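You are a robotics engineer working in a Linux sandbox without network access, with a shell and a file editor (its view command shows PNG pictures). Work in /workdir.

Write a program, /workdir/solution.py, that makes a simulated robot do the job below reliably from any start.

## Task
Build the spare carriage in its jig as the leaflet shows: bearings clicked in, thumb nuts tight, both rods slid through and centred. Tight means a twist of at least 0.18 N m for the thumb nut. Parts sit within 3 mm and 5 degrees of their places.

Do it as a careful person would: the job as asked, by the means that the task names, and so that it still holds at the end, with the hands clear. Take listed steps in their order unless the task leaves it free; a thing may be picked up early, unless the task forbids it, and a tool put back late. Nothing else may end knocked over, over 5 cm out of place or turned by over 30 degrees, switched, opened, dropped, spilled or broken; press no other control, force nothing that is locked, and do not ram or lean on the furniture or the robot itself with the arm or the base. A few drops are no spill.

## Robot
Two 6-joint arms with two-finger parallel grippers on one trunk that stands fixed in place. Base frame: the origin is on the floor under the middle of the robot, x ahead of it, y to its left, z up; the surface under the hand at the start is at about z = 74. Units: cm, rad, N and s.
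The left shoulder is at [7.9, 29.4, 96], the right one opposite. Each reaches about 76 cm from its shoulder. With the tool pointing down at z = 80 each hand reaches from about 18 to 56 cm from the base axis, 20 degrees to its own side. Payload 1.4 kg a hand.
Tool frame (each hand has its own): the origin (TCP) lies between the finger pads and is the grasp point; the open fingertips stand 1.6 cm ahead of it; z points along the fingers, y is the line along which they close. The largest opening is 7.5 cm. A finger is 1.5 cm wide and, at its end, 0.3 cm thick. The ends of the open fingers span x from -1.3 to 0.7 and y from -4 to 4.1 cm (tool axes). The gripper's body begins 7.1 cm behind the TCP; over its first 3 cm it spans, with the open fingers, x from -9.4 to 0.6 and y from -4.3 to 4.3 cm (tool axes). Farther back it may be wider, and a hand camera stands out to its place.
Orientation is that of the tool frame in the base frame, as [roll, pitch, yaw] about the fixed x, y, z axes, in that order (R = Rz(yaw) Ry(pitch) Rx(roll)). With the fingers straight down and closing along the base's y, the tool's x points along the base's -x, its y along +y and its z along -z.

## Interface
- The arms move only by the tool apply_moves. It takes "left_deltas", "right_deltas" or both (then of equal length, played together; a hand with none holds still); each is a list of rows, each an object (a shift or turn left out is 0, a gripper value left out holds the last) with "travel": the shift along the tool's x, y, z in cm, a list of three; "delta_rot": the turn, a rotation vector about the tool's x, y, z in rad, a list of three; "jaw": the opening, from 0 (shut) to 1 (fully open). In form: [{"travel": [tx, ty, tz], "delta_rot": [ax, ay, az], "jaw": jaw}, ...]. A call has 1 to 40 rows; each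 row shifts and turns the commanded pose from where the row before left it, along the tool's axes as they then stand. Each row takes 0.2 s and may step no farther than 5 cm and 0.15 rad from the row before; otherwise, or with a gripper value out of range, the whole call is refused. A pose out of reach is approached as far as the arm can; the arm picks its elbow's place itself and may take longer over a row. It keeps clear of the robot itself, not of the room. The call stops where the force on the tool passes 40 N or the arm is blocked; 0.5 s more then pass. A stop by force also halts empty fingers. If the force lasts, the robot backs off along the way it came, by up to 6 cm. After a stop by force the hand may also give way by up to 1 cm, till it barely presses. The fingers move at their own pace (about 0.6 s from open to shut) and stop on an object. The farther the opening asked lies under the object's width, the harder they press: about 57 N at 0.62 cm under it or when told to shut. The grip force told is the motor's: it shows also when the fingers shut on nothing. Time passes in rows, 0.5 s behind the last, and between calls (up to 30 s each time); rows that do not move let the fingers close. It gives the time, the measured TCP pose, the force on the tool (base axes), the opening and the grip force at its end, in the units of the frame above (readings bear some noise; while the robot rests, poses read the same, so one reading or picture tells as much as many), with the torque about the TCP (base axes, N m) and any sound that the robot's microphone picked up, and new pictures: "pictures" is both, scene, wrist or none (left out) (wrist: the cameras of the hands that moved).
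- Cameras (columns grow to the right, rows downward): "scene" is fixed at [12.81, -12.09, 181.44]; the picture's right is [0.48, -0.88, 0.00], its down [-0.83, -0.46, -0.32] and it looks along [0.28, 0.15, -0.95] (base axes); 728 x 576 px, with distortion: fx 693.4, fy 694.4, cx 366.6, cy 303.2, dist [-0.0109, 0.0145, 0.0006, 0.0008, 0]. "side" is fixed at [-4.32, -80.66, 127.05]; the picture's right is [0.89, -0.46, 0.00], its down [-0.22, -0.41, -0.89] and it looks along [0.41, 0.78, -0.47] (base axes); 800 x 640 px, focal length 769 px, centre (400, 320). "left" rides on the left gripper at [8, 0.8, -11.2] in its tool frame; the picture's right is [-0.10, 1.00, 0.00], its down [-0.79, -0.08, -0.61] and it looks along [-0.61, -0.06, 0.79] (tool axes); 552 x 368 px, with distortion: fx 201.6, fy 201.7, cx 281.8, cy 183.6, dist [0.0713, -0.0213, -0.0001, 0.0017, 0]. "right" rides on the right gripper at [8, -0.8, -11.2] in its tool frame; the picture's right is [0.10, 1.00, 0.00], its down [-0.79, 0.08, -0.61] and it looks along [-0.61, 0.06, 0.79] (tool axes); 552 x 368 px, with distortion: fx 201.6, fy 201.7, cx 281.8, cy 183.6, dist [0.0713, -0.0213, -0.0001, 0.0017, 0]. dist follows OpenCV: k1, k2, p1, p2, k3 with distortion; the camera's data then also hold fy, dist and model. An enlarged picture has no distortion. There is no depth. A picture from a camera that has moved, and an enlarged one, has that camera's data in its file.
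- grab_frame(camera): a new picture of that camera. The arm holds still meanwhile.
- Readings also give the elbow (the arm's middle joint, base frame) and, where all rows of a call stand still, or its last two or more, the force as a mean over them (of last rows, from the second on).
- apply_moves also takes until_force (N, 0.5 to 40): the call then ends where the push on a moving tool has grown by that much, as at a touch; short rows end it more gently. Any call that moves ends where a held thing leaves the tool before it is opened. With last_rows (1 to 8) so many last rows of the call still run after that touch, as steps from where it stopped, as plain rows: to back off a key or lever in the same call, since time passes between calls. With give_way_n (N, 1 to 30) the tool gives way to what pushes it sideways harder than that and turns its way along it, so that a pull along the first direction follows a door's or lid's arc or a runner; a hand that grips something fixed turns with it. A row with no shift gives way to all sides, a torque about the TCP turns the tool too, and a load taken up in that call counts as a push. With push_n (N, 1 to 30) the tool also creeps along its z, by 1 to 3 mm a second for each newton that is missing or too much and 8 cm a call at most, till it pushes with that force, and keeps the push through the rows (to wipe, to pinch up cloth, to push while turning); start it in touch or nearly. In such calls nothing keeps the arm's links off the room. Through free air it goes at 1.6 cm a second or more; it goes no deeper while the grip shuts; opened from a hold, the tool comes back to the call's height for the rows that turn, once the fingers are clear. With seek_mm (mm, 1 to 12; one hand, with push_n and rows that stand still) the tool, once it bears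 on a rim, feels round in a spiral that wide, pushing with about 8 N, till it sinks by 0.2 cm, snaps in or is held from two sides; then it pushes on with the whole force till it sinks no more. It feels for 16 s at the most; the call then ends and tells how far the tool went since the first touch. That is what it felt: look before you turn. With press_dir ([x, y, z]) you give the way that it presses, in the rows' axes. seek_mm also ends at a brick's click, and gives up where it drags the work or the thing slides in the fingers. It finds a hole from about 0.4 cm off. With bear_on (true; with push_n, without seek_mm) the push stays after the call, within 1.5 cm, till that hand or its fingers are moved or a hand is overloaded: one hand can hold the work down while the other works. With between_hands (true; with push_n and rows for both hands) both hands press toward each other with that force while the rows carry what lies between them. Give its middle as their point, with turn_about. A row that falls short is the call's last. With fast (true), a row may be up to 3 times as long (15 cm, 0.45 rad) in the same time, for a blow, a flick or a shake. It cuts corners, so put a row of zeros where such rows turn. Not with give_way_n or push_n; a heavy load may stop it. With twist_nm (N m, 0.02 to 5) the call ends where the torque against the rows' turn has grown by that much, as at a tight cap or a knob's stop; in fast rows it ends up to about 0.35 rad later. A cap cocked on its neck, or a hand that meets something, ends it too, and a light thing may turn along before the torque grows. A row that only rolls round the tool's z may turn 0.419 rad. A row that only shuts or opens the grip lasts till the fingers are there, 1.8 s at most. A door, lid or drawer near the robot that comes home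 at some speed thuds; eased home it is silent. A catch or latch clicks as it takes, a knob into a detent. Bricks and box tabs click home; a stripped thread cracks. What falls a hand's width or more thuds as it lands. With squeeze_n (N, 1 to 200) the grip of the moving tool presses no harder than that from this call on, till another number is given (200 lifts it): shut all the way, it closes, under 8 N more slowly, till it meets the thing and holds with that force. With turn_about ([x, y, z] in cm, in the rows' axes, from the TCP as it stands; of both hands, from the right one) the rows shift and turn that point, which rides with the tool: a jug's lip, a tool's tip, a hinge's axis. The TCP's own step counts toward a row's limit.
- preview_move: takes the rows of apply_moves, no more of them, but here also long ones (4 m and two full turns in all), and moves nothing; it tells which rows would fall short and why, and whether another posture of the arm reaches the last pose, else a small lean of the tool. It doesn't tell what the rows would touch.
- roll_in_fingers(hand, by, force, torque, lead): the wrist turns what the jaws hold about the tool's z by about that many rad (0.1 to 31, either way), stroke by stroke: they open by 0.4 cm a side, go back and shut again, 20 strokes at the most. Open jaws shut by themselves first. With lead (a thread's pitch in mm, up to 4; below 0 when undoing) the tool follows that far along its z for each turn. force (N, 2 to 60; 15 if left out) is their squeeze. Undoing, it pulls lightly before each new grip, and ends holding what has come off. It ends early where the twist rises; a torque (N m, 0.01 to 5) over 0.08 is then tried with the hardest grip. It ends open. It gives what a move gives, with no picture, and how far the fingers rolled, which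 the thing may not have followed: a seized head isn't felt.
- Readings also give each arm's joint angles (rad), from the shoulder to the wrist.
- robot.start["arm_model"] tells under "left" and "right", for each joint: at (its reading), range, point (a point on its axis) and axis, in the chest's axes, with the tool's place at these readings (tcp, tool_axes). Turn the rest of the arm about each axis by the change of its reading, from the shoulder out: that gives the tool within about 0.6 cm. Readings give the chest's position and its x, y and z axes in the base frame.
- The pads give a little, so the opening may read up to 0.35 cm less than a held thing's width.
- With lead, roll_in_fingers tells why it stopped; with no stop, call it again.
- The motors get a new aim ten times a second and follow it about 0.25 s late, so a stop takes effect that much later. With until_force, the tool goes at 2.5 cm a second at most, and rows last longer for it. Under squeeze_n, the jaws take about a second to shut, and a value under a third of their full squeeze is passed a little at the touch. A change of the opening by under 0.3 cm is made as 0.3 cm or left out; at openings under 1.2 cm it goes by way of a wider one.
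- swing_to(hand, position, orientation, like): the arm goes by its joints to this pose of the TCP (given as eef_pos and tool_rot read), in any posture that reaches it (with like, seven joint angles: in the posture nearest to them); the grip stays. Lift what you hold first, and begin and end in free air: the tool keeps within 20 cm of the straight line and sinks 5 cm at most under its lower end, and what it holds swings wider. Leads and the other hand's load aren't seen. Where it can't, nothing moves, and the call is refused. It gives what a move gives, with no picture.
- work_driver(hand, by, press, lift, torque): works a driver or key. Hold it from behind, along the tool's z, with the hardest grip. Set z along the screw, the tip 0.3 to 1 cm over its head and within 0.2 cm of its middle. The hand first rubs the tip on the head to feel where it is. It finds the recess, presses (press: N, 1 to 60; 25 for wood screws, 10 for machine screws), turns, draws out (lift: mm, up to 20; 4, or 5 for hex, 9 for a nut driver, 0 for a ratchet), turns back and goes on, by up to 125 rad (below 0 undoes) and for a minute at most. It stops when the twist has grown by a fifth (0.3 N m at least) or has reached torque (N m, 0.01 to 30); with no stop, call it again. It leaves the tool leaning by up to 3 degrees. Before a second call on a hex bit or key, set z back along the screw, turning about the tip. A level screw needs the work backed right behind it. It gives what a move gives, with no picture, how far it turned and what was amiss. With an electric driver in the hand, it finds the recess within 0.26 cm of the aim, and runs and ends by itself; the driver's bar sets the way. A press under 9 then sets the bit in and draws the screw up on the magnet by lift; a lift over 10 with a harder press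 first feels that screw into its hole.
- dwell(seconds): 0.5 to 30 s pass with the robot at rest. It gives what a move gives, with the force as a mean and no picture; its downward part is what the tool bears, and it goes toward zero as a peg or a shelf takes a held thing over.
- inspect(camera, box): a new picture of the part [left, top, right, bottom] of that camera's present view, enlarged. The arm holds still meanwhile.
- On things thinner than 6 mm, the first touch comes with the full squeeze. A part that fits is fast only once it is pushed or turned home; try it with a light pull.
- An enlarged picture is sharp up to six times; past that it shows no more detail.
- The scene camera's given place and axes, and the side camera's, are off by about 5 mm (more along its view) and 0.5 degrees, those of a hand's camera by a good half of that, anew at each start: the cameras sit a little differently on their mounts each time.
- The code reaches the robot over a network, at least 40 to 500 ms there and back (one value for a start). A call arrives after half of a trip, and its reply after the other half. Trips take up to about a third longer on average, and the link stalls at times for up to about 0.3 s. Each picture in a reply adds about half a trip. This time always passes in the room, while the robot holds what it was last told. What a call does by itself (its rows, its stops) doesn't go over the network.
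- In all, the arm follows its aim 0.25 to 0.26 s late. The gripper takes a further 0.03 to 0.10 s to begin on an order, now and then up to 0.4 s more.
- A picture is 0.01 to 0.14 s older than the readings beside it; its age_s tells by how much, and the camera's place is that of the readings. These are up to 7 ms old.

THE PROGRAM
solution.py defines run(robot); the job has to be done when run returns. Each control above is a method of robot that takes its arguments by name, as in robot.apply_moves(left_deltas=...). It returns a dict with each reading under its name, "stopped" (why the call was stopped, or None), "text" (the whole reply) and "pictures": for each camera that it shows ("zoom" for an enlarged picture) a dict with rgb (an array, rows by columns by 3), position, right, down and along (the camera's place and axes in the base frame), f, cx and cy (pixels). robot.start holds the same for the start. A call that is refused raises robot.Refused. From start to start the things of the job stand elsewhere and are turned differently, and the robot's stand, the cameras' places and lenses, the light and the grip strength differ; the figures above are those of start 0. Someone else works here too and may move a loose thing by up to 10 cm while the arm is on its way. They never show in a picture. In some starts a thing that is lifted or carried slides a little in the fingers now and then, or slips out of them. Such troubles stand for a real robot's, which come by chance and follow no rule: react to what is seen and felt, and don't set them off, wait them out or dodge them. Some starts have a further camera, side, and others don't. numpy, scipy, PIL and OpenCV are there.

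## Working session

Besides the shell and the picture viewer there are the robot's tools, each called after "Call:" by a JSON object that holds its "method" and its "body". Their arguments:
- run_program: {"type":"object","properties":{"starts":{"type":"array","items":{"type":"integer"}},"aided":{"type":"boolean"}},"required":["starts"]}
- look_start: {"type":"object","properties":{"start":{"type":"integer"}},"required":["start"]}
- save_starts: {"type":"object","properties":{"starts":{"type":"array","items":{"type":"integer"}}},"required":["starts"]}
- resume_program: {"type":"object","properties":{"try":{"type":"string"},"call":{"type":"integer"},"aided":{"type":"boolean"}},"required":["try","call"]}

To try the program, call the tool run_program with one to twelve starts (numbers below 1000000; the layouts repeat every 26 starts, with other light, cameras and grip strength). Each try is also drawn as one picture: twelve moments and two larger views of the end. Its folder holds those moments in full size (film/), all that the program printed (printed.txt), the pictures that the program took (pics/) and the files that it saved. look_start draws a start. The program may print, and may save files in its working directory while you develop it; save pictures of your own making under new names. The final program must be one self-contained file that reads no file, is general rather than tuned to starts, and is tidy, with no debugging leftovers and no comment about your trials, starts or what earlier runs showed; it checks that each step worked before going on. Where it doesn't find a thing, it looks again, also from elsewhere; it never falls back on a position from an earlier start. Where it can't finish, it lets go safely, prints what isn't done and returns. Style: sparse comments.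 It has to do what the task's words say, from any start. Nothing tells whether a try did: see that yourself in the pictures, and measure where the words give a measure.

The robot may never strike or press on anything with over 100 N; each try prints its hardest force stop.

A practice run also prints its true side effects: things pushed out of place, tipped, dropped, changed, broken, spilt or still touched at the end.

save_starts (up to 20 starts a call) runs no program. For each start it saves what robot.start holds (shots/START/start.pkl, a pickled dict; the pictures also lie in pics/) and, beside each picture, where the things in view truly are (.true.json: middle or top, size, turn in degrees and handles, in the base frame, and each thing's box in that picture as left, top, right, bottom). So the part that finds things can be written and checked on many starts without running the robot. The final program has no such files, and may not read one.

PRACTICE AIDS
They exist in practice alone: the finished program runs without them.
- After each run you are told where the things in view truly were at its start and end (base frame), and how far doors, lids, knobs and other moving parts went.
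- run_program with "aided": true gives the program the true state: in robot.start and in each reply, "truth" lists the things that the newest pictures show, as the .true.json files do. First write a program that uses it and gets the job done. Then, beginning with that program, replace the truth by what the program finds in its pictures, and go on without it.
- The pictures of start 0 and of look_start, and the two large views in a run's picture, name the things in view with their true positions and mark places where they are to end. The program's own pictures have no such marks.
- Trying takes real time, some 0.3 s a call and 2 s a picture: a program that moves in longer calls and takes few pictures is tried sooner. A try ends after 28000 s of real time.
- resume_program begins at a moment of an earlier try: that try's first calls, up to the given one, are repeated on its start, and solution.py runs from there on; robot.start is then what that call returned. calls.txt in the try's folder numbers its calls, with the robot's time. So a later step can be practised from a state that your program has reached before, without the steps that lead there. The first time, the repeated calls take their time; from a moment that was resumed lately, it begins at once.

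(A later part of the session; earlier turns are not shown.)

```bash
cd /workdir; cat src/h_job.py
```

```text
# ---------------------------------------------------------------- the job

ALONG = about(vec(0, 1, 0))
# The leaflet's steps, in the carriage's axes.
STEPS = ([(BEARING, Pose(ALONG, clip)) for clip in CLIPS]
         + [(IDLER, Pose(p=[x, y, 1.0])) for x, y, _ in PINS]
         + [(SPACER, Pose(p=[x, y, 1.0])) for x, y, _ in STUDS]
         + [(COVER, Pose(p=[0, 0, 2.25]))]
         + [(NUT, Pose(p=[x, y, 3.15])) for x, y, _ in STUDS]
         + [(ROD, Pose(ALONG, [x, 0, 1.05])) for x in (4.2, -4.2)])
# How far from its seat a part first meets its guide, and how it is held (N).
ENTRY = {BEARING: 0.6, IDLER: 1.6, SPACER: 3.6, COVER: 1.6, NUT: 1.1, ROD: 14.8}
ROD_SHORT = 6.2      # a rod is let go so far before its seat, and taken anew farther back
SQUEEZE = {BEARING: 200, IDLER: 25, SPACER: 25, COVER: 40, NUT: 40, ROD: 200}


def stations(kind, seat):
    """The poses through which the hand has to take a part at its seat."""
    if kind is ROD:
        return [seat @ Pose(p=-back * UP) for back in (ROD_SHORT, 11, ENTRY[ROD] + 1.5)]
    if kind is NUT:
        return [seat.moved(ENTRY[NUT] * UP).turned(turn * UP) for turn in (0, -0.9)]
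    return [seat.moved((0 if kind is BEARING else 0.3) * UP)]


class Job(Bench):
    def placing(self, arm, room, kind, hold, width, place):
        """The best of the poses in which a thing held so can be brought to its place."""
        choices, back = [], hold.inv()
        for seat in seatings(kind, place):
            if (seat.R @ back.R)[2, 2] < -0.5:
                eases = []
                for station in stations(kind, seat):
                    eases.append(room.ease(arm, station @ back, (width + 0.65, width), 0.04 if kind is BEARING else CLEAR))
                    if eases[-1] is None:
                        break
                else:
                    choices.append((min(eases), seat))
        return best(choices)

    def free_spots(self, room, place):
        """Bare places on the table, handy for the arm that is nearest to the place."""
        base = min((arm.kin.base for arm in self.arms), key=lambda b: norm(b - place.p))
        points = grid(TABLE + 0.8, 1.5, (24, -40, 62, 46)).reshape(-1, 3)
        flat = spatial.cKDTree(room.points[room.points[:, 2] < TABLE + 8, :2])
        free = np.minimum(flat.query(points[:, :2])[0], inset(self.table, points) - 2) * (room.slabs.distance(points - 0.5 * UP) > 0)
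        merit = 0.4 * np.minimum(free, 5) - 0.05 * np.abs(np.linalg.norm((points - base)[:, :2], axis=1) - 46)
        merit -= 0.02 * np.abs(points[:, 1] - 0.3 * base[1])
        spots = []
        for i in np.argsort(-merit):
            if free[i] > 2.6 and len(spots) < 12 and all(norm(points[i] - p) > 5 for _, p in spots):
                spots.append((merit[i], points[i]))
        return spots

    def staging(self, arm, room, kind, hold, width, spots):
        """The best way to set a small part down so that it comes to rest as it is needed."""
        attitudes = []
        for yaw, tilt in itertools.product(np.arange(24) * 15 * RAD, TILTS):
            R = tool_axes(yaw, tilt)
            axis = R @ hold.R[:, 2]
            if kind is BEARING:
                lean, skew = math.asin(min(1, abs(axis[2]))), math.acos(min(1, abs(unit(axis * (1, 1, 0)) @ self.jig.R[:, 1])))
            else:
                lean, skew = math.acos(np.clip(axis[2] if kind is NUT else abs(axis[2]), -1, 1)), 0.0
            fingers = min(R[2] @ (vec(x, 0, 1.49) - hold.p) for x in (FRONT, -0.65))
            drop = max(0.03, 0.15 - fingers - kind.extent(axis))
            if lean < (22 if kind is SPACER else 32) * RAD and skew < 40 * RAD and drop < 0.6:
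                attitudes.append((3 * lean + skew + 2 * drop, R, kind.extent(axis) + drop))
        found = None
        for cost, R, height in sorted(attitudes, key=lambda a: a[0]):
            for merit, spot in spots:
                if found and 1.6 + merit - cost < found[0]:
                    break
                tool = Pose(R, vec(*spot[:2], TABLE + height) - R @ hold.p)
                ease = room.ease(arm, tool, (width + 1.0,))
                if ease is not None and (not found or ease + merit - cost > found[0]):
                    found = ease + merit - cost, tool
        return found

    def choose(self, thing, place, arms, near=None):
        """The best grip: one that serves for the place as well, else one to set the thing down with."""
        room, options = self.room(thing), {}
        for grip in grips(thing):
            for arm in arms:
                ease = room.ease(arm, grip.tool, (grip.span + 0.7, grip.width))
                if ease is not None:
                    merit = ease - grip.cost - (0.8 * near.gap(grip.tool)[1] if near else 0)
                    options[arm, grip.key] = best([(merit, arm, grip), options.get((arm, grip.key), (None,))])
        options = sorted(options.values(), key=lambda o: -o[0])
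        spots = self.free_spots(room, place)
        for direct in (True, False) if thing.kind in WANTED else (True,):
            found = None
            for merit, arm, grip in options:
                if found and merit + (1.3 if direct else 2.8) < found[0]:
                    break
                then = (self.placing(arm, room, thing.kind, grip.hold, grip.width, place) if direct else
                        self.staging(arm, room, thing.kind, grip.hold, grip.width, spots))
                if then and (not found or merit + then[0] > found[0]):
                    found = merit + then[0], arm, grip, direct
            if found:
                return found
        return None

    def opening(self, arm, thing, grip):
        room = self.room(thing)
        return next((grip.span + more for more in (1.8, 1.4, 1.0) if room.clearance(arm, grip.tool, grip.span + more) > 0.25),
                    grip.span + 0.7)

    def pick(self, thing, place):
        """Takes the thing up; gives the arm that holds it, or None after a look that changed the plan."""
        plan = self.choose(thing, place, self.arms)
        if not plan:
            raise Stuck("the " + thing.kind.name + " can't be reached")
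        _, arm, grip, direct = plan
        for _ in range(3):
            note('plan', thing.kind.name, thing.pose.p, arm.side, 'direct', direct, 'merit', float(plan[0]), 'z', grip.tool.R[:, 2], 'y', grip.tool.R[:, 1], grip.key)  #DBG
            hover = next((grip.tool.moved(h * UP) for h in (6, 5) if arm.solve(grip.tool.moved(h * UP))[1] > 0.05), grip.tool.moved(4 * UP))
            self.travel(arm, hover, grip.span + 1.8)
            thing = self.find_again(arm, thing)
            plan = thing and self.choose(thing, place, [arm], grip.tool)
            if not plan:
                return None
            before, (_, arm, grip, direct) = grip, plan
            shift, turn = before.tool.gap(grip.tool)
            if shift < 2.5 and turn < 0.4:
                break
        arm.jaw = self.opening(arm, thing, grip)
        arm.move(grip.tool.moved(3.2 * UP), 1.5)
        arm.move(grip.tool.moved(2.2 * UP))
        before = thing.pose
        if not self.measure(arm, thing):
            self.rise(arm, 4)
            return None
        tool = grip.tool.moved(thing.pose.p - before.p)
        long = 1 if thing.kind is COVER else 2
        if abs(before.R[2, long]) < 0.9:
            tool = tool.turned(swing(before.R[:, long], thing.pose.R[:, long])[2] * UP, thing.pose.p)
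        arm.move(tool.moved(1.6 * UP))
        arm.settle(tool.moved(1.5 * UP), TIP, 0.12, 3)
        arm.move(tool, 0.5, free=False)
        arm.settle(tool, TIP, 0.15, 2)
        note('at grip', arm.miss(tool, grip.hold.p))  #DBG
        arm.shut(SQUEEZE[thing.kind])
        note('shut', float(arm.width), 'of', float(grip.width))  #DBG
        if not -0.6 < arm.width - grip.width < 0.15:
            arm.open(grip.span + 1.0)
            self.rise(arm, 5)
            return None
        arm.held, arm.gripped = thing, arm.width
        arm.hold = Pose(grip.hold.R, arm.pose().inv()(thing.pose.p) * (1, 0, 1))
        self.rise(arm, 4.5, 1.0)
        self.measure_held(arm)
        return arm

    def find_again(self, arm, thing):
        """Looks for the thing at its place and then around it; it may have been moved."""
        if thing.kind not in WANTED:
            self.look_around(arm, thing.pose.p, 7)
            return thing if self.measure(arm, thing) else None
        for radius in (5, 13):
            found = [t for t in self.look_around(arm, thing.pose.p, radius) if t.kind is thing.kind]
            near = min(found, key=lambda t: norm(t.pose.p - thing.pose.p), default=None)
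            if near and (radius > 5 or norm(near.pose.p - thing.pose.p) < 2.5):
                return near
        if thing in self.things:
            self.things.remove(thing)
        return None

    def let_go(self, arm, more=0.7):
        thing = arm.held
        thing.pose = arm.pose() @ arm.hold
        arm.open(arm.width + more + 0.2)
        return thing

    def set_down(self, arm, place):
        thing, room = arm.held, self.room(arm.held)
        found = self.staging(arm, room, thing.kind, arm.hold, arm.width, self.free_spots(room, place))
        if not found:
            raise Stuck("there is no place to set the " + thing.kind.name + " down")
        tool = found[1]
        note('stage', tool.p, (tool @ arm.hold).R[:, 2])  #DBG
        self.travel(arm, tool.moved(4 * UP))
        arm.move(tool.moved(0.8 * UP))
        self.touch(arm, tool, 0.5)
        self.let_go(arm, 1.0)
        self.rise(arm, 5)
        axis = thing.pose.R[:, 2]
        axis = unit(axis * (1, 1, 0)) if thing.kind is BEARING else UP
        thing.pose = Pose(about(axis), vec(*thing.pose.p[:2], TABLE + thing.kind.extent(axis)))

    def touch(self, arm, tool, beyond):
        """Lowers the tool to a pose, and on by up to so far till it is held up."""
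        for depth in np.arange(0, beyond + 0.01, 0.25):
            arm.move(tool.moved(-depth * UP), 0.4, free=False)
            short = -arm.miss(tool.moved(-depth * UP), arm.hold.p)[2]
            note('touch', float(depth), float(short))  #DBG
            if short > 0.15:
                return

    def fetch(self, kind, place):
        """Ends with a part of this kind in a hand that can bring it to the place."""
        for _ in range(10):
            lacking = {**WANTED, COVER: 1, ROD: 2}[kind] - sum(t.kind is kind and t.mounted for t in self.things)
            things = sorted(self.loose(kind), key=lambda t: -t.merit)[:lacking]
            if not things:
                self.search(kind)
                continue
            arm = self.pick(min(things, key=lambda t: norm(t.pose.p - place.p)), place)
            if arm:
                found = self.placing(arm, self.room(arm.held), kind, arm.hold, arm.width + 0.1, place)
                if found:
                    return arm, found[1]
                self.set_down(arm, place)
        raise Stuck("no " + kind.name + " could be fetched")

    def search(self, kind):
        for views in (VIEWS, MORE_VIEWS):
            self.list_parts(self.scan(self.left, views) + self.scan(self.right, views))
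            if self.loose(kind):
                return
        raise Stuck("no " + kind.name + " was found")

    def aligned(self, arm, seat):
        """The tool's pose with the held thing at its seat, turned no more than that needs."""
        held = arm.pose() @ arm.hold
        if arm.held.kind is not COVER:
            axis = held.R[:, 2]
            seat = Pose(rot(swing(axis, seat.R[:, 2] * np.sign(axis @ seat.R[:, 2]))) @ held.R, seat.p)
        return seat @ arm.hold.inv()

    def register(self, arm, seat, near):
        """Measures the held thing and the carriage from where the hand stands; near: the points that matter."""
        close, wide = arm.look_at(near), arm.look_at(self.jig(footprint(0 * UP, 7.5)))
        if arm.held.kind is ROD:
            self.measure_held(arm, [close, arm.look_at((arm.pose() @ arm.hold)(ROD.points))])
        else:
            self.measure_held(arm, [close])
        pose = arm.camera().inv() @ self.jig
        fit = Fit([wide, close], self.assembly(), pose, stiffness(0.25, 0.006), self.occluders(arm, close) + [(STAND, pose)],
                  reaches=(9, 5, 2.5))
        note('register', fit.support, fit.count, (arm.camera() @ fit.pose)(self.jig.inv()(seat.p)) - seat.p, twist(self.jig, arm.camera() @ fit.pose)[3:] * 57); snap('reg', fit, [wide, close])  #DBG
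        if fit.support > 0.55:
            arm.anchor(self.jig, fit.pose)
        return fit.support > 0.55

    def line_up(self, arm, seat):
        """Brings the held thing just above its guide; gives the tool's pose with the thing seated."""
        kind = arm.held.kind
        entry = ENTRY[kind]
        self.travel(arm, seat.moved((3.5 + max(entry, 1.6)) * UP) @ arm.hold.inv())
        self.sight(arm)
        tool = self.aligned(arm, seat)
        arm.move(tool.moved((entry + 0.9) * UP), 1.0)
        for _ in range(3):
            held = arm.pose() @ arm.hold
            self.register(arm, seat, np.vstack([held(kind.points * 1.15), footprint(seat.p + (entry - 1) * UP, 1.2, 0.6)]))
            tool = self.aligned(arm, seat)
            miss = arm.miss(tool.moved((entry + 0.9) * UP), arm.hold.p)
            note('line up', miss)  #DBG
            arm.move(tool.moved((entry + 0.5) * UP), 0.5)
            if norm(miss[:2]) < 0.35:
                return tool
        return tool

    def foot(self, arm):
        """The held thing's lowest middle point, in the tool's axes."""
        kind = arm.held.kind
        return arm.hold.p - arm.pose().R[2] * (kind.radius if kind is BEARING else kind.half)

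    def height(self, arm, tool):
        return -arm.miss(tool, self.foot(arm))[2]

    def lay_in(self, arm, seat):
        tool = self.line_up(arm, seat)
        arm.settle(tool.moved(0.9 * UP), arm.hold.p, 0.1, 3)
        arm.move(tool.moved(0.05 * UP), 0.3, free=False)
        note('on clip', arm.miss(tool, arm.hold.p))  #DBG

    def click(self, thing, arm):
        """Presses a bearing home with the shut fingertips, till it snaps."""
        room, seat, point = self.room(thing), thing.pose, vec(0.3, 0, 2.27)
        choices = []
        for other, yaw, tilt in itertools.product(self.arms, (0, -15, 15, -30, 30), TILTS[TILTS > 0]):
            R = self.jig.R @ tool_axes(yaw * RAD, tilt)
            tool = Pose(R, seat.p - R @ point)
            ease = room.ease(other, tool, (0.0,))
            if ease is not None:
                far = norm(seat.p - other.kin.base)
                choices.append((ease - 0.5 * tilt - 0.01 * abs(yaw) - 0.5 * (other is not arm) - 0.2 * max(0, far - 54), other, tool))
        _, other, tool = best(choices)
        note('click', other.side, math.degrees(math.acos(-tool.R[2, 2])), float(norm(seat.p - other.kin.base)))  #DBG
        self.travel(other, tool.moved(3.5 * UP), 0.0)
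        self.sight(other)
        other.move(tool.moved(0.8 * UP))
        other.settle(tool.moved(0.7 * UP), point, 0.1, 3)
        other.move(tool.moved(0.1 * UP), 0.3, free=False)
        other.heard = ""
        try:
            for force in (6, 14, 16, 18, 20, 22, 24, 26, 28):
                other.press(force * other.easiest(-UP, 12 * RAD), 3)
                note('press', force, other.heard, other.miss(tool, point), other.reply[other.side + '_ft_force'], np.round(other.aim - other.q, 3).tolist())  #DBG
                if "snap" in other.heard:
                    break
        except Setback:
            pass
        other.press(0 * UP, 3)
        self.rise(other, 4)
        return "snap" in other.heard

    def slip_on(self, arm, seat):
        """Lowers a bored thing over its pin or studs; where it stands on their tips, tries a little aside."""
        tool, entry = self.line_up(arm, seat), ENTRY[arm.held.kind]
        foot, depth = self.foot(arm), min(0.8, entry - 0.3)
        out = unit(arm.camera().R[:, 2] * (1, 1, 0))
        for ahead, aside in ((0, 0), (0, 0), (0.13, 0), (-0.13, 0), (0, 0.12), (0, -0.12), (0.26, 0), (-0.26, 0)):
            aim = tool.moved(ahead * out + aside * cross(UP, out))
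            arm.settle(aim.moved((entry + 0.3) * UP), foot, 0.05)
            note('lined', arm.miss(aim.moved((entry + 0.3) * UP), foot))  #DBG
            arm.move(aim.moved((entry - depth) * UP), 0.25, free=False)
            note('entering', (ahead, aside), arm.miss(aim.moved((entry - depth) * UP), foot))  #DBG
            if self.height(arm, tool) < entry - 0.45:
                arm.move(Pose(arm.pose().R, vec(*arm.pose().p[:2], tool.p[2] + 0.2)), 0.5, free=False)
                note('down', arm.miss(tool, foot))  #DBG
                return True
            self.register(arm, seat, (arm.pose() @ arm.hold)(arm.held.kind.points * 1.3))  #DBG
            note('  stands', arm.miss(self.aligned(arm, seat).moved(entry * UP), self.foot(arm)))  #DBG
            arm.move(aim.moved((entry + 0.9) * UP), 0.5, free=False)
            arm.move(aim.moved((entry + 0.4) * UP), 0.5)
        return False

    def seated(self, arm, thing, seat):
        """Looks whether a thing that was let go sits at its seat."""
        pic = arm.look_at(seat(thing.kind.points * 1.3))
        pose = pic.pose.inv() @ seat
        others = [pic.hand, (self.assembly(), pic.pose.inv() @ self.jig)]
        scale = pic.f / pose.p[2]
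        fit = Fit([pic], thing.kind.solids, pose, stiffness(vec(0.1, 0.1, 0.3), 0.05, pic.pose.R.T), others,
                  reaches=(0.25 * scale, 0.1 * scale, 3, 2.5))
        note('seated', fit.support, fit.count, twist(seat, pic.pose @ fit.pose) * [1, 1, 1, 57, 57, 57]); snap('seated', fit, [pic])  #DBG
        return True

    def turning(self, room, arm, centres):
        """The tilt and the range of headings that give the longest clockwise stroke on a nut."""
        out = centres[0] - arm.kin.base
        headings, choices = math.atan2(out[1], out[0]) + np.arange(100, -101, -10) * RAD, []
        for tilt in np.arange(0, 46, 5) * RAD:
            free = [all(room.ease(arm, nut_grip(c, heading, tilt), (3.6,), 0.25) is not None
                        and arm.solve(nut_grip(c, heading, tilt))[1] > 0.4 for c in centres) for heading in headings]
            runs, n = ndimage.label(free)
            for k in range(n):
                span = headings[runs == k + 1]
                choices.append((span[0] - span[-1] - 1.5 * tilt, arm, tilt, span[0], span[-1]))
        return best(choices)

    def turn(self, arm, centre, angle, **options):
        """Turns the gripped nut about its stud, bearing down on it all the while."""
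        start, n = arm.pose(), math.ceil(abs(angle) / 0.1) + 2
        goals = [arm.solve(start.turned(angle * s * s * (3 - 2 * s) * UP, centre))[0] for s in np.arange(1, n + 1) / n]
        try:
            arm.glide(goals, -3.0 * UP, push=True, **options)
        except Setback:
            pass
        done = twist(start, arm.pose())
        note('turn', float(angle), 'did', done[3:], 'at', arm.pose()(start.inv()(centre)) - centre, np.round(arm.aim - arm.q - arm.load, 3).tolist(), arm.reply[arm.side + '_moment'], float(arm.width))  #DBG

    def nut_height(self, arm, nut):
        pic = arm.look_at(footprint(nut.pose.p - 0.3 * UP, 2.2, 1.3))
        pose, scale = pic.pose.inv() @ nut.pose, pic.f / norm(nut.pose.p - pic.pose.p)
        fit = Fit([pic], NUT.solids, pose, stiffness(vec(0.1, 0.1, 0.3), 0.03, pic.pose.R.T), [pic.hand],
                  reaches=(0.25 * scale, 0.1 * scale, 3, 2.5))
        seen = pic.pose @ fit.pose
        note('nut', fit.support, fit.count, self.jig.inv()(seen.p), seen.R[:, 2]); snap('nut', fit, [pic])  #DBG
        return seen

    def screw_on(self, arm, seat):
        tool, entry = self.line_up(arm, seat), ENTRY[NUT]
        foot = self.foot(arm)
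        arm.settle(tool.moved((entry + 0.3) * UP), foot, 0.05)
        arm.move(tool.moved((entry - 0.3) * UP), 0.25, free=False)
        note('on stud', arm.miss(tool.moved(entry * UP), foot))  #DBG
        self.register(arm, seat, (arm.pose() @ arm.hold)(NUT.points * 1.3))  #DBG
        note('  stands', arm.miss(self.aligned(arm, seat).moved(entry * UP), self.foot(arm)))  #DBG
        self.turn(arm, seat.p, -0.9)
        self.register(arm, seat, (arm.pose() @ arm.hold)(NUT.points * 1.3))  #DBG
        note('  stands', arm.miss(self.aligned(arm, seat).moved(entry * UP), self.foot(arm)))  #DBG
        arm.press(0 * UP, 2)
        nut = self.let_go(arm, 0.8)
        nut.pose = Pose(seat.R, vec(*seat.p[:2], nut.pose.p[2]))
        self.rise(arm, 3)
        checkpoint(self, 'nut on', arm=arm.side, seat=seat, nut=nut)  #DBG
        self.run_down(arm, nut, seat)
        return nut

    def run_down(self, arm, nut, seat, strokes=6):
        room = self.room(nut, *[t for t in self.things if t.kind is CARRIAGE])
        plans = [self.turning(room, a, [seat.p, nut.pose.p]) for a in self.arms]
        _, arm, tilt, first, last = best([(p[0] + 0.4 * (p[1] is arm), *p[1:]) for p in plans if p])
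        note('strokes', arm.side, math.degrees(tilt), math.degrees(first), math.degrees(last))  #DBG
        self.travel(arm, nut_grip(nut.pose.p, first, tilt).moved(4 * UP), 3.8)
        self.sight(arm)
        arm.move(nut_grip(nut.pose.p, first, tilt).moved(1.5 * UP))
        for _ in range(strokes):
            seen = self.nut_height(arm, nut)
            nut.pose = Pose(seat.R, vec(*seat.p[:2], seen.p[2]))
            tool = nut_grip(nut.pose.p, first, tilt)
            arm.settle(tool, TIP, 0.15, 2) if arm.pose().gap(tool)[0] < 0.6 else arm.move(tool, 0.5)
            note('regrip', arm.miss(tool, TIP))  #DBG
            arm.shut(25)
            self.turn(arm, nut.pose.p, last - first, twist_nm=0.3)
            arm.press(0 * UP, 2)
            arm.open(3.8)
            arm.glide([arm.solve(nut_grip(nut.pose.p, last + (first - last) * s * s * (3 - 2 * s), tilt))[0]
                       for s in np.linspace(0, 1, math.ceil((first - last) / 0.1) + 2)])
        self.nut_height(arm, nut)

    def thread(self, arm, seat):
        """Slides the held rod through the first bearing and into the second."""
        axis = seat.R[:, 2]
        mouth, at = seat.p - 4.8 * axis, lambda depth: self.aligned(arm, seat).moved((depth - ENTRY[ROD]) * axis)
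        self.travel(arm, seat.moved(-(ENTRY[ROD] + 3) * axis + 5 * UP) @ arm.hold.inv())
        self.sight(arm)
        arm.move(at(-3), 1.0)
        arm.move(at(-1.2), 0.6)
        for _ in range(2):
            self.register(arm, seat, footprint(mouth - 0.5 * axis, 1.6))
            tip = arm.hold([0, 0, 10])
            note('line up', arm.miss(at(-1.2), tip), twist(arm.pose(), at(-1.2))[3:] * 57)  #DBG
            arm.settle(at(-0.7), tip, 0.05)
        side = cross(axis, UP)
        for up, aside in ((0, 0), (0, 0), (0.12, 0), (-0.12, 0), (0, 0.12), (0, -0.12), (0.24, 0), (-0.24, 0)):
            shift = up * UP + aside * side
            arm.settle(at(-0.5).moved(shift), tip, 0.05)
            note('lined', arm.miss(at(-0.5).moved(shift), tip))  #DBG
            arm.move(at(1.3).moved(shift), 0.3, free=False)
            note('entering', (up, aside), arm.miss(at(1.3), tip))  #DBG
            arm.look_at(footprint(mouth, 1.6))  #DBG
            if arm.miss(at(1.3), tip) @ axis < 0.6:
                break
            arm.move(at(-1.2), 0.5, free=False)
            arm.move(at(-0.6), 0.5)
        else:
            return False
        for depth in (4, 6.5, ENTRY[ROD] - ROD_SHORT):
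            arm.move(at(depth), 0.5, free=False)
            note('sliding', depth, arm.miss(at(depth), tip), np.round(arm.aim - arm.q, 3).tolist())  #DBG
        return True

    def mount(self, kind, place):
        arm, seat = self.fetch(kind, place)
        checkpoint(self, 'held', arm=arm.side, seat=seat)  #DBG
        self.fit_in(arm, seat)

    def fit_in(self, arm, seat):
        thing, kind = arm.held, arm.held.kind
        if kind is NUT:
            self.screw_on(arm, seat)
        else:
            {BEARING: self.lay_in, ROD: self.thread}.get(kind, self.slip_on)(arm, seat)
            self.let_go(arm)
        self.rise(arm, 4, 1.0)
        self.seated(arm, thing, seat if kind is not ROD else thing.pose)
        thing.pose, thing.mounted = seat if kind is not ROD else thing.pose, True
        if kind is BEARING:
            self.click(thing, arm)

    def build(self):
        if not self.jig:
            self.survey()
        for kind, pose in STEPS:
            place = self.jig @ pose
            if not any(t.mounted and t.kind is kind and norm(t.pose.p - place.p) < (7 if kind is ROD else 1) for t in self.things):
                checkpoint(self, kind.name)  #DBG
                self.mount(kind, place)
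        checkpoint(self, 'end')  #DBG
```

```bash
cd /workdir; cat src/c_models.py src/d_arm.py
```

```text
# ---------------------------------------------------------------- the things

# Carriage axes: origin in the middle of the base plate's top, the rods along y.
DECK = TABLE + 2.3
CORNERS = [(1, 1), (1, -1), (-1, 1), (-1, -1)]
CLIPS = [vec(4.2 * sx, 3.6 * sy, 1.05) for sx, sy in CORNERS]
PINS = [vec(1.3 * sx, 1.7 * sy, 1.9) for sx, sy in CORNERS]
STUDS = [vec(0, 4.8 * sy, 3.6) for sy in (1, -1)]


def disc(radius, z, material, x=0.0, y=0.0):
    return cylinder(radius, z - 0.002, z + 0.002, ANY, material, n=16, x=x, y=y)


def jig_solids():
    stand = [prism(oblong(0, 0, 7.35, 7.9), -2.3, -0.5, WOOD)]
    plate = [prism(oblong(0, 0, 5.6, 6.2, 0.4), -0.5, 0, DARK, GOLD)]
    for (sx, sy), (x, y, _), (px, py, top) in zip(CORNERS, CLIPS, PINS):
        stand += [prism(oblong(6.12 * sx, 1.4 * sy, 0.47, 0.59), -0.5, -0.07, DARK),
                  prism(oblong(2.4 * sx, 6.71 * sy, 0.99, 0.46), -0.5, -0.07, DARK)]
        plate += [prism(oblong(x, y, 1.1, 1.55), 0, 0.3, DARK),
                  cylinder(0.45, 0, 0.3, STEEL, n=12, x=px, y=py),
                  cylinder(0.25, 0.3, top - 0.18, STEEL, n=12, x=px, y=py),
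                  cylinder(0.25, top - 0.18, top, STEEL, n=12, x=px, y=py, top=0.16)]
        for s in (1, -1):
            plate += [prism(oblong(x + 0.96 * s, y, 0.13, 0.5), 0.3, 1.23, DARK),
                      prism(oblong(x, y + 1.4 * s, 0.6, 0.14), 0.3, 0.55, DARK)]
    for x, y, top in STUDS:
        plate += [cylinder(0.3, 0, top - 0.14, STEEL, n=12, y=y),
                  cylinder(0.3, top - 0.14, top, STEEL, n=12, y=y, top=0.21)]
    return stand, plate


STAND, PLATE = jig_solids()
JIG = STAND + PLATE


class Kind:
    """A shape; a round part has its axis along z."""

    def __init__(self, name, solids, radius=0.0, half=0.0):
        self.name, self.solids, self.radius, self.half = name, solids, radius, half
        points = []
        for s in solids:
            step = max(0.22, np.ptp(s.corners, axis=0).max() / 45)
            points += [np.linspace(a, b, 2 + int(norm(b - a) / step)) for a, b in s.corners[s.edges[:, :2]]]
        points = np.vstack(points)
        self.points = points[np.unique(np.round(points / 0.17), axis=0, return_index=True)[1]]
        self.slabs = [s for s in solids if np.sort(np.ptp(s.corners, axis=0))[1] > 2]

    def extent(self, axis):
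        """How far the part reaches below its middle."""
        return self.half * abs(axis[2]) + self.radius * math.hypot(axis[0], axis[1])


class Thing:
    def __init__(self, kind, pose, merit=0.0):
        self.kind, self.pose, self.merit = kind, pose, merit
        self.mounted = False


def bored(name, solids, radius, half, hole):
    return Kind(name, solids + [disc(hole, z, DARK) for z in (half, -half)], radius, half)


def blocks(name, material, *boxes):
    return Kind(name, [prism(oblong(*box[:4]), *box[4:], material) for box in boxes])


BEARING = bored("bearing", [cylinder(0.75, -1.2, 1.2, STEEL)], 0.75, 1.2, 0.57)
IDLER = bored("idler", [cylinder(0.9, 0.55, 0.7, BLUE), cylinder(0.65, -0.55, 0.55, BLUE),
                        cylinder(0.9, -0.7, -0.55, BLUE)], 0.9, 0.7, 0.3)
SPACER = bored("spacer", [cylinder(0.7, -1, 1, WHITE)], 0.7, 1.0, 0.33)
NUT = bored("nut", [cylinder(1.3, -0.25, 0.65, BRASS, creased=True), cylinder(0.7, -0.65, -0.25, BRASS)], 1.3, 0.65, 0.3)
ROD = Kind("rod", [cylinder(0.4, -10, 10, STEEL, n=16)], 0.4, 10.0)
COVER = Kind("cover", [prism(oblong(0, 0, 2.5, 6.2, 0.5), -0.25, 0.25, DARK, GOLD)]
             + [disc(0.33, 0.25, DARK, y=y) for y in (4.8, -4.8)])
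WANTED = {BEARING: 4, IDLER: 4, SPACER: 2, NUT: 2}
CARRIAGE, HOLDER = Kind("carriage", PLATE), Kind("jig", STAND)
BOARD = Kind("parts board", [prism(oblong(0, 0, 7, 10), 0, 0.8, WOOD)] + [
    solid for y in (-7.2, -2.4, 2.4, 7.2) for peg, ridge in ((4.7, -3.5), (0.1, -5.3))
    for solid in (cylinder(0.2, 0.8, 1.4, STEEL, n=8, x=peg, y=y), prism(oblong(ridge, y, 0.15, 0.6), 0.8, 1.15, WOOD))])
ROD_REST = blocks("rod rest", WOOD, (0, 0, 4, 6, 0, 0.6), *[(0, y, 3.3, 0.6, 0.6, 1.6) for y in (5, -5)],
                  *[(x, y, 0.15, 0.6, 1.6, 2) for y in (5, -5) for x in (-2.8, -1.6, 1.6, 2.8)])
COVER_REST = blocks("cover rest", WOOD, (0, 0, 2.2, 4.5, 0, 0.5), *[(0, y, 2.9, 0.55, 0, 1.4) for y in (3.7, -3.7)])
PLATFORM = blocks("robot's platform", DARK, (0, 0, 16.3, 43.7, 0, 10.8))
LEAFLET = Kind("leaflet", [Solid(*[[(0, y, 0), (17, y, 25.5), (19, y, 0)] for y in (-21.3, 21.3)], WHITE)])

# Gripper in tool axes. A finger's sections: z, x of its back, y of its inner and its outer face.
OPENING, FRONT, TIP = 7.5, 0.6, vec(0, 0, 1.2)
SECTIONS = [(1.49, -0.65, -0.02, 0.24), (-1.14, -2.81, 0.03, 0.71), (-4.5, -6.44, 0.45, 2.11)]


def finger_solids(width):
    solids = []
    for s in (1, -1):
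        rings = [np.array([(x, s * (width / 2 + y), z) for x, y in
                           ((FRONT, inner), (FRONT, outer), (back, outer), (back, inner))])
                 for z, back, inner, outer in SECTIONS]
        solids += [Solid(a, b, DARK) for a, b in zip(rings, rings[1:])]
    return solids + [prism(oblong(-4.4, 0, 5.1, max(4.3, width / 2 + 2.8)), -8.7, -4.5, SKIP)]


# ---------------------------------------------------------------- one arm

GAINS = vec(80, 80, 80, 10, 10, 10)                       # N m per rad
DRAG = vec(0.005, 0.028, 0.018, 0.023, 0.017, 0.014)      # how far friction holds a joint back
SLACK = vec(3.0, 2.2, 0.4, 0.9, 3.3, 2.1) / 1000          # play between a motor and its link
GRAIN = vec(0.6, 0.8, 1.0, 1.2, 1.5, 3.0) / 1000          # smaller steps are not made
# What the motors' readings miss (joint offsets, sag under weight, the stand's place): mean and spread.
USUAL = np.r_[np.zeros(6), -0.008, -0.003, -0.016, 0, np.zeros(3)]
UNKNOWN = np.r_[0.03, 0.025, 0.025, 0.04, 0.04, 0.05, 0.005, 0.005, 0.006, 0.006, 2.0, 2.0, 0.7]
JOINTS = np.arange(6)


class Setback(Exception):
    """A step went wrong and has to be tried anew."""


class Stuck(Exception):
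    """The job can't be carried on."""


def twist(a, b):
    """The shift and turn that take pose a to pose b."""
    return np.r_[b.p - a.p, rotvec(b.R @ a.R.T)]


class Arm:
    """Commands joint angles through the tool's rows, ahead of the joints by their friction."""

    def __init__(self, robot, side):
        self.robot, self.side, self.sign = robot, side, 1 if side == "left" else -1
        points = robot.start["arm_model"][side]["point"]
        self.kin = Kinematics(side, vec(*points[0][:2], points[1][2]) + np.round(robot.start["chest position"], 1))
        self.q, self.play = np.delete(robot.start[side + "_joint angles"], 2), np.zeros(6)
        self.heard = ""
        self.read(robot.start)
        self.lens = robot.start["pictures"][side]
        first = Picture(self.lens)
        self.mount = self.eye = self.reading.inv() @ first.pose
        self.looks, self.tint = 1, table_tint(first, vec(-0.16, -0.2))
        self.errors, self.spread, self.trim = USUAL, np.diag(UNKNOWN ** 2), Pose()
        self.drag = np.array([DRAG, 0 * DRAG, -DRAG])
        self.jaw, self.held, self.hold, self.gripped = OPENING, None, Pose(), 0.0
        self.resume()

    def read(self, reply):
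        self.reading = Pose(Rotation.from_euler("xyz", reply[self.side + "_tool_rot"]).as_matrix(),
                            reply[self.side + "_eef_pos"])
        self.follow(self.sharpen(np.delete(reply[self.side + "_joint angles"], 2), self.reading, 0.035, 0.0018))
        self.width, self.stopped = reply[self.side + "_grip_width"], reply["stopped"]
        self.reply = reply
        self.heard += reply.get("heard") or ""

    def sharpen(self, q, pose, shift, turn):
        J, W = self.kin.jacobian(q), stiffness(shift, turn)
        return q + np.linalg.solve(J.T @ W @ J + np.eye(6) / 0.002 ** 2, J.T @ W @ twist(self.kin.forward(q), pose))

    def follow(self, q):
        self.q, self.play = q, np.clip(self.play + q - self.q, -SLACK, SLACK)

    def links(self):
        return self.q - self.play

    def resume(self):
        """Commands the arm to where it stands."""
        self.aim, here = self.q.copy(), self.kin.forward(self.q)
        self.read(self.robot.swing_to(hand=self.side, position=here.p.tolist(),
                                      orientation=Rotation.from_matrix(here.R).as_euler("xyz").tolist()))
        self.way, self.load = np.zeros(6, int), np.zeros(6)

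    def bend(self, q, errors):
        pose, points, axes = self.kin.chain(q)
        masses = np.array([points[2], points[3], pose([-4.4, 0, -12])])
        levers = [(masses[min(j - 1, 2):] - points[j]).sum(0) for j in range(1, 5)]
        weight = [a[0] * r[1] - a[1] * r[0] for a, r in zip(axes[1:5], levers)]
        return errors[:6] + np.r_[0, errors[6:10] * weight / vec(60, 40, 12, 5), 0]

    def model(self, q, errors):
        return self.kin.forward(q + self.bend(q, errors)).moved(errors[10:])

    def pose(self, q=None):
        return self.trim @ self.model(self.links() if q is None else q, self.errors)

    def solve(self, pose):
        """Link angles at which the tool has this pose, and the room left to the arm's limits."""
        bent, reach = self.kin.inverse((self.trim.inv() @ pose).moved(-self.errors[10:]))
        if reach < 0:
            return bent, reach
        q = bent - self.bend(bent, self.errors)
        straight = (UPPER + FORE) * (1 - math.cos(max(0.0, q[2] - ELBOW_SET) / 2))
        return q, min(reach, straight, 10 * float(np.min(np.minimum(q - LIMITS[:, 0], LIMITS[:, 1] - q))) - 0.3)

    def send(self, aims, **options):
        """Runs through these commanded joint angles, a row for each."""
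        steps, last = [], self.aim
        for aim in aims:
            shift, turn = self.kin.forward(last).gap(self.kin.forward(aim))
            n = max(1, math.ceil(max(shift / 4.6, turn / 0.14)))
            steps += [last + (aim - last) * (i + 1) / n for i in range(n)]
            last = aim
        for first in range(0, len(steps), 40):
            poses = [self.kin.forward(q) for q in [self.aim] + steps[first:first + 40]]
            rows = [{"travel": d.p.tolist(), "delta_rot": rotvec(d.R).tolist(), "jaw": self.jaw / OPENING}
                    for d in (a.inv() @ b for a, b in zip(poses, poses[1:]))]
            self.read(self.robot.apply_moves(**{self.side + "_deltas": rows}, **options))
            self.aim, stopped = steps[first + len(rows) - 1], self.stopped
            trace(self, len(rows))  #DBG
            if stopped:
                self.resume()
            if self.held and self.width < self.gripped - 0.45:
                raise Setback("the " + self.held.kind.name + " slipped out")
            if stopped:
                raise Setback(stopped)

    def glide(self, goals, force=None, free=True, rest=1, push=False, **options):
        """Moves the links through these angles, ending with this force (N) on what the tool touches."""
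        at, fresh = self.links(), np.zeros(6, bool)
        aim = self.q + np.clip(self.aim - self.load - self.q, self.drag[2], self.drag[0])
        before, load = self.load, np.zeros(6)
        if force is not None:
            load = self.kin.jacobian(goals[-1])[:3].T @ force / 100 / GAINS
        aims, start = [], self.q
        for i, goal in enumerate(goals):
            moves = np.abs(goal - at) > GRAIN
            self.way = np.where(moves, np.sign(goal - at), self.way).astype(int)
            at, fresh = np.where(moves, goal, at), fresh | moves
            aim = np.where(moves, goal + self.way * SLACK + self.drag[1 - self.way, JOINTS], aim)
            if push:
                load = self.kin.jacobian(goal)[:3].T @ force / 100 / GAINS
            aims.append(aim + before + (load - before) * min(1, (i + 1) / (2 if push else len(goals))))
            self.follow(np.where(moves & (np.abs(goal - goals[-1]) > 0.03), goal + self.way * SLACK, self.q))
        self.load = load
        self.send(aims + aims[-1:] * rest, **options)
        if free and force is None and not before.any():
            for j in np.flatnonzero(fresh):
                way = self.way[j]
                behind = self.aim[j] - self.q[j] + 0.002 * way * (abs(self.q[j] - start[j]) < GRAIN[j] / 2)
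                behind = way * DRAG[j] + np.clip(behind - way * DRAG[j], -0.025, 0.025)
                self.drag[1 - way, j] += 0.75 * (behind - self.drag[1 - way, j])

    def press(self, force, rows=4):
        """Presses with this force on what the tool touches, from the posture in which it stands."""
        load = self.kin.jacobian(self.links())[:3].T @ force / 100 / GAINS
        before, aim = self.aim, self.q + load + DRAG * np.clip(load / DRAG, -1, 1)
        self.load = aim - self.q
        self.send([before + (aim - before) * min(1, (i + 1) / rows) for i in range(rows + 1)])

    def easiest(self, direction, skew):
        """The direction, within an angle of this one, in which a push loads the wrist least."""
        J = self.kin.jacobian(self.links())[:3, 3:].T
        across = about(direction)[:, :2]
        lean = across @ np.linalg.lstsq(J @ across, -J @ direction, rcond=None)[0]
        return direction + unit(lean) * min(norm(lean), math.tan(skew))

    def sweep(self, a, b, step=3.5):
        """Joint angles from a to b, easing off toward the end."""
        shift, angle = self.kin.forward(a).gap(self.kin.forward(b))
        n = math.ceil(1.4 * max(shift / step, angle / 0.11, np.abs(b - a).max() / 0.15)) + 1
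        return [a + (b - a) * s * s * (3 - 2 * s) for s in np.arange(1, n + 1) / n]

    def line(self, a, b, step=1.0):
        """Joint angles along the straight way between two poses."""
        shift, angle = a.gap(b)
        n = max(1, math.ceil(1.3 * max(shift / step, angle / (0.06 * step))))
        return [self.solve(a.toward(b, math.sin(s * math.pi / 2)))[0] for s in np.arange(1, n + 1) / n]

    def move(self, pose, step=1.0, **options):
        self.glide(self.line(self.pose(), pose, step), **options)

    def miss(self, pose, point):
        """What a point of the tool still lacks of its place at this pose."""
        return pose(point) - self.pose()(point)

    def settle(self, pose, point, near=0.035, tries=4):
        """Brings a point of the tool to its place, moving as few joints as will do."""
        for _ in range(tries):
            here, J = self.pose(), self.kin.jacobian(self.links())
            J[:3] += np.cross(J[3:].T, here.R @ point).T
            weight = 1 / vec(0.02, 0.02, 0.04, 0.006, 0.006, 0.006)
            error = np.r_[self.miss(pose, point), rotvec(pose.R @ here.R.T)] * weight
            if norm(error[:3]) < near / 0.02 and norm(error[3:]) < 3:
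                return
            J, choices = J * weight[:, None], []
            for used in itertools.product((False, True), repeat=6):
                step = np.linalg.lstsq(J * used, error, rcond=1e-6)[0]
                step *= np.abs(step) > GRAIN
                noise = GRAIN * np.where(step * self.way < 0, 2.0, 0.6) * (step != 0)
                choices.append((norm(error - J @ step) ** 2 + norm(J * noise) ** 2, step))
            step = min(choices, key=lambda c: c[0])[1]
            if not step.any():
                return
            self.glide([self.links() + step])

    def open(self, width):
        self.held, self.jaw = None, min(width, OPENING)
        self.send([self.aim])

    def shut(self, force):
        self.jaw = 0.0
        self.send([self.aim] * 2, squeeze_n=force)

    def camera(self):
        return self.pose() @ self.eye

    def box(self, points, least=1.0):
        """The part of the camera's view that holds these points."""
        lens, local = self.lens, self.camera().inv()(points)
        n = local[:, :2] / np.maximum(local[:, 2:], 1)
        r = np.minimum(np.sum(n * n, 1, keepdims=True), 2.5)
        uv = lens["f"] * n * (1 + lens["dist"][0] * r + lens["dist"][1] * r * r) + [lens["cx"], lens["cy"]]
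        size = vec(*lens["rgb"].shape[1::-1])
        lo, hi = np.clip(uv.min(0), 0, size), np.clip(uv.max(0), 0, size)
        half = size / 2 * np.clip(((hi - lo) / size).max(), 1 / 6, 1 / least)
        middle = np.clip((lo + hi) / 2, half, size - half)
        return np.r_[middle - half, middle + half]

    def look(self, box):
        pic = Picture(self.robot.inspect(camera=self.side, box=np.round(box).astype(int).tolist())["pictures"]["zoom"])
        self.looks += 1
        self.mount = self.mount.toward(self.reading.inv() @ pic.pose, 1 / max(self.looks, 12))
        self.follow(self.sharpen(self.q, pic.pose @ self.mount.inv(), 0.008, 0.0004))
        pic.pose, pic.links, pic.tint = self.camera(), self.links(), self.tint
        pic.hand = finger_solids(self.width), self.eye.inv()
        keep(self, pic)  #DBG
        return pic

    def look_at(self, points, least=1.0):
        return self.look(self.box(points, least))

    def find_fingers(self):
        """Measures where the camera sits on the gripper."""
        solids, nominal = finger_solids(self.width), self.mount.inv()
        pic = self.look_at(self.pose()(np.vstack([s.corners for s in solids[:4]])))
        fit = Fit([pic], solids, slide(pic, solids, nominal, (), 25), stiffness(0.3, 0.003), prior=nominal)
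        if fit.support > 0.7:
            self.eye = fit.pose.inv()
        return fit.support > 0.7

    def expect(self, place):
        """A fixed thing's pose before the camera, its change with the arm's errors, and its spread."""
        seen = lambda errors: (self.model(self.links(), errors) @ self.eye).inv() @ place
        pose = seen(self.errors)
        H = np.array([twist(pose, seen(self.errors + d)) for d in 1e-4 * np.eye(len(UNKNOWN))]).T / 1e-4
        return pose, H, H @ self.spread @ H.T

    def learn(self, place, fit):
        """Corrects the arm's model by a fitted view of a thing whose place is known."""
        noise = np.linalg.inv(fit.information) + np.linalg.inv(stiffness(0.12, 0.003))
        before = self.errors
        for _ in range(2):
            pose, H, spread = self.expect(place)
            gain = self.spread @ H.T @ np.linalg.inv(spread + noise)
            self.errors = before + gain @ (twist(pose, fit.pose) + H @ (self.errors - before))
        self.spread = self.spread - gain @ H @ self.spread

    def anchor(self, place, seen):
        """Trims the model, for moves close by, so that a thing seen at this pose is at its place."""
        self.trim = place @ (self.camera() @ seen).inv() @ self.trim
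```

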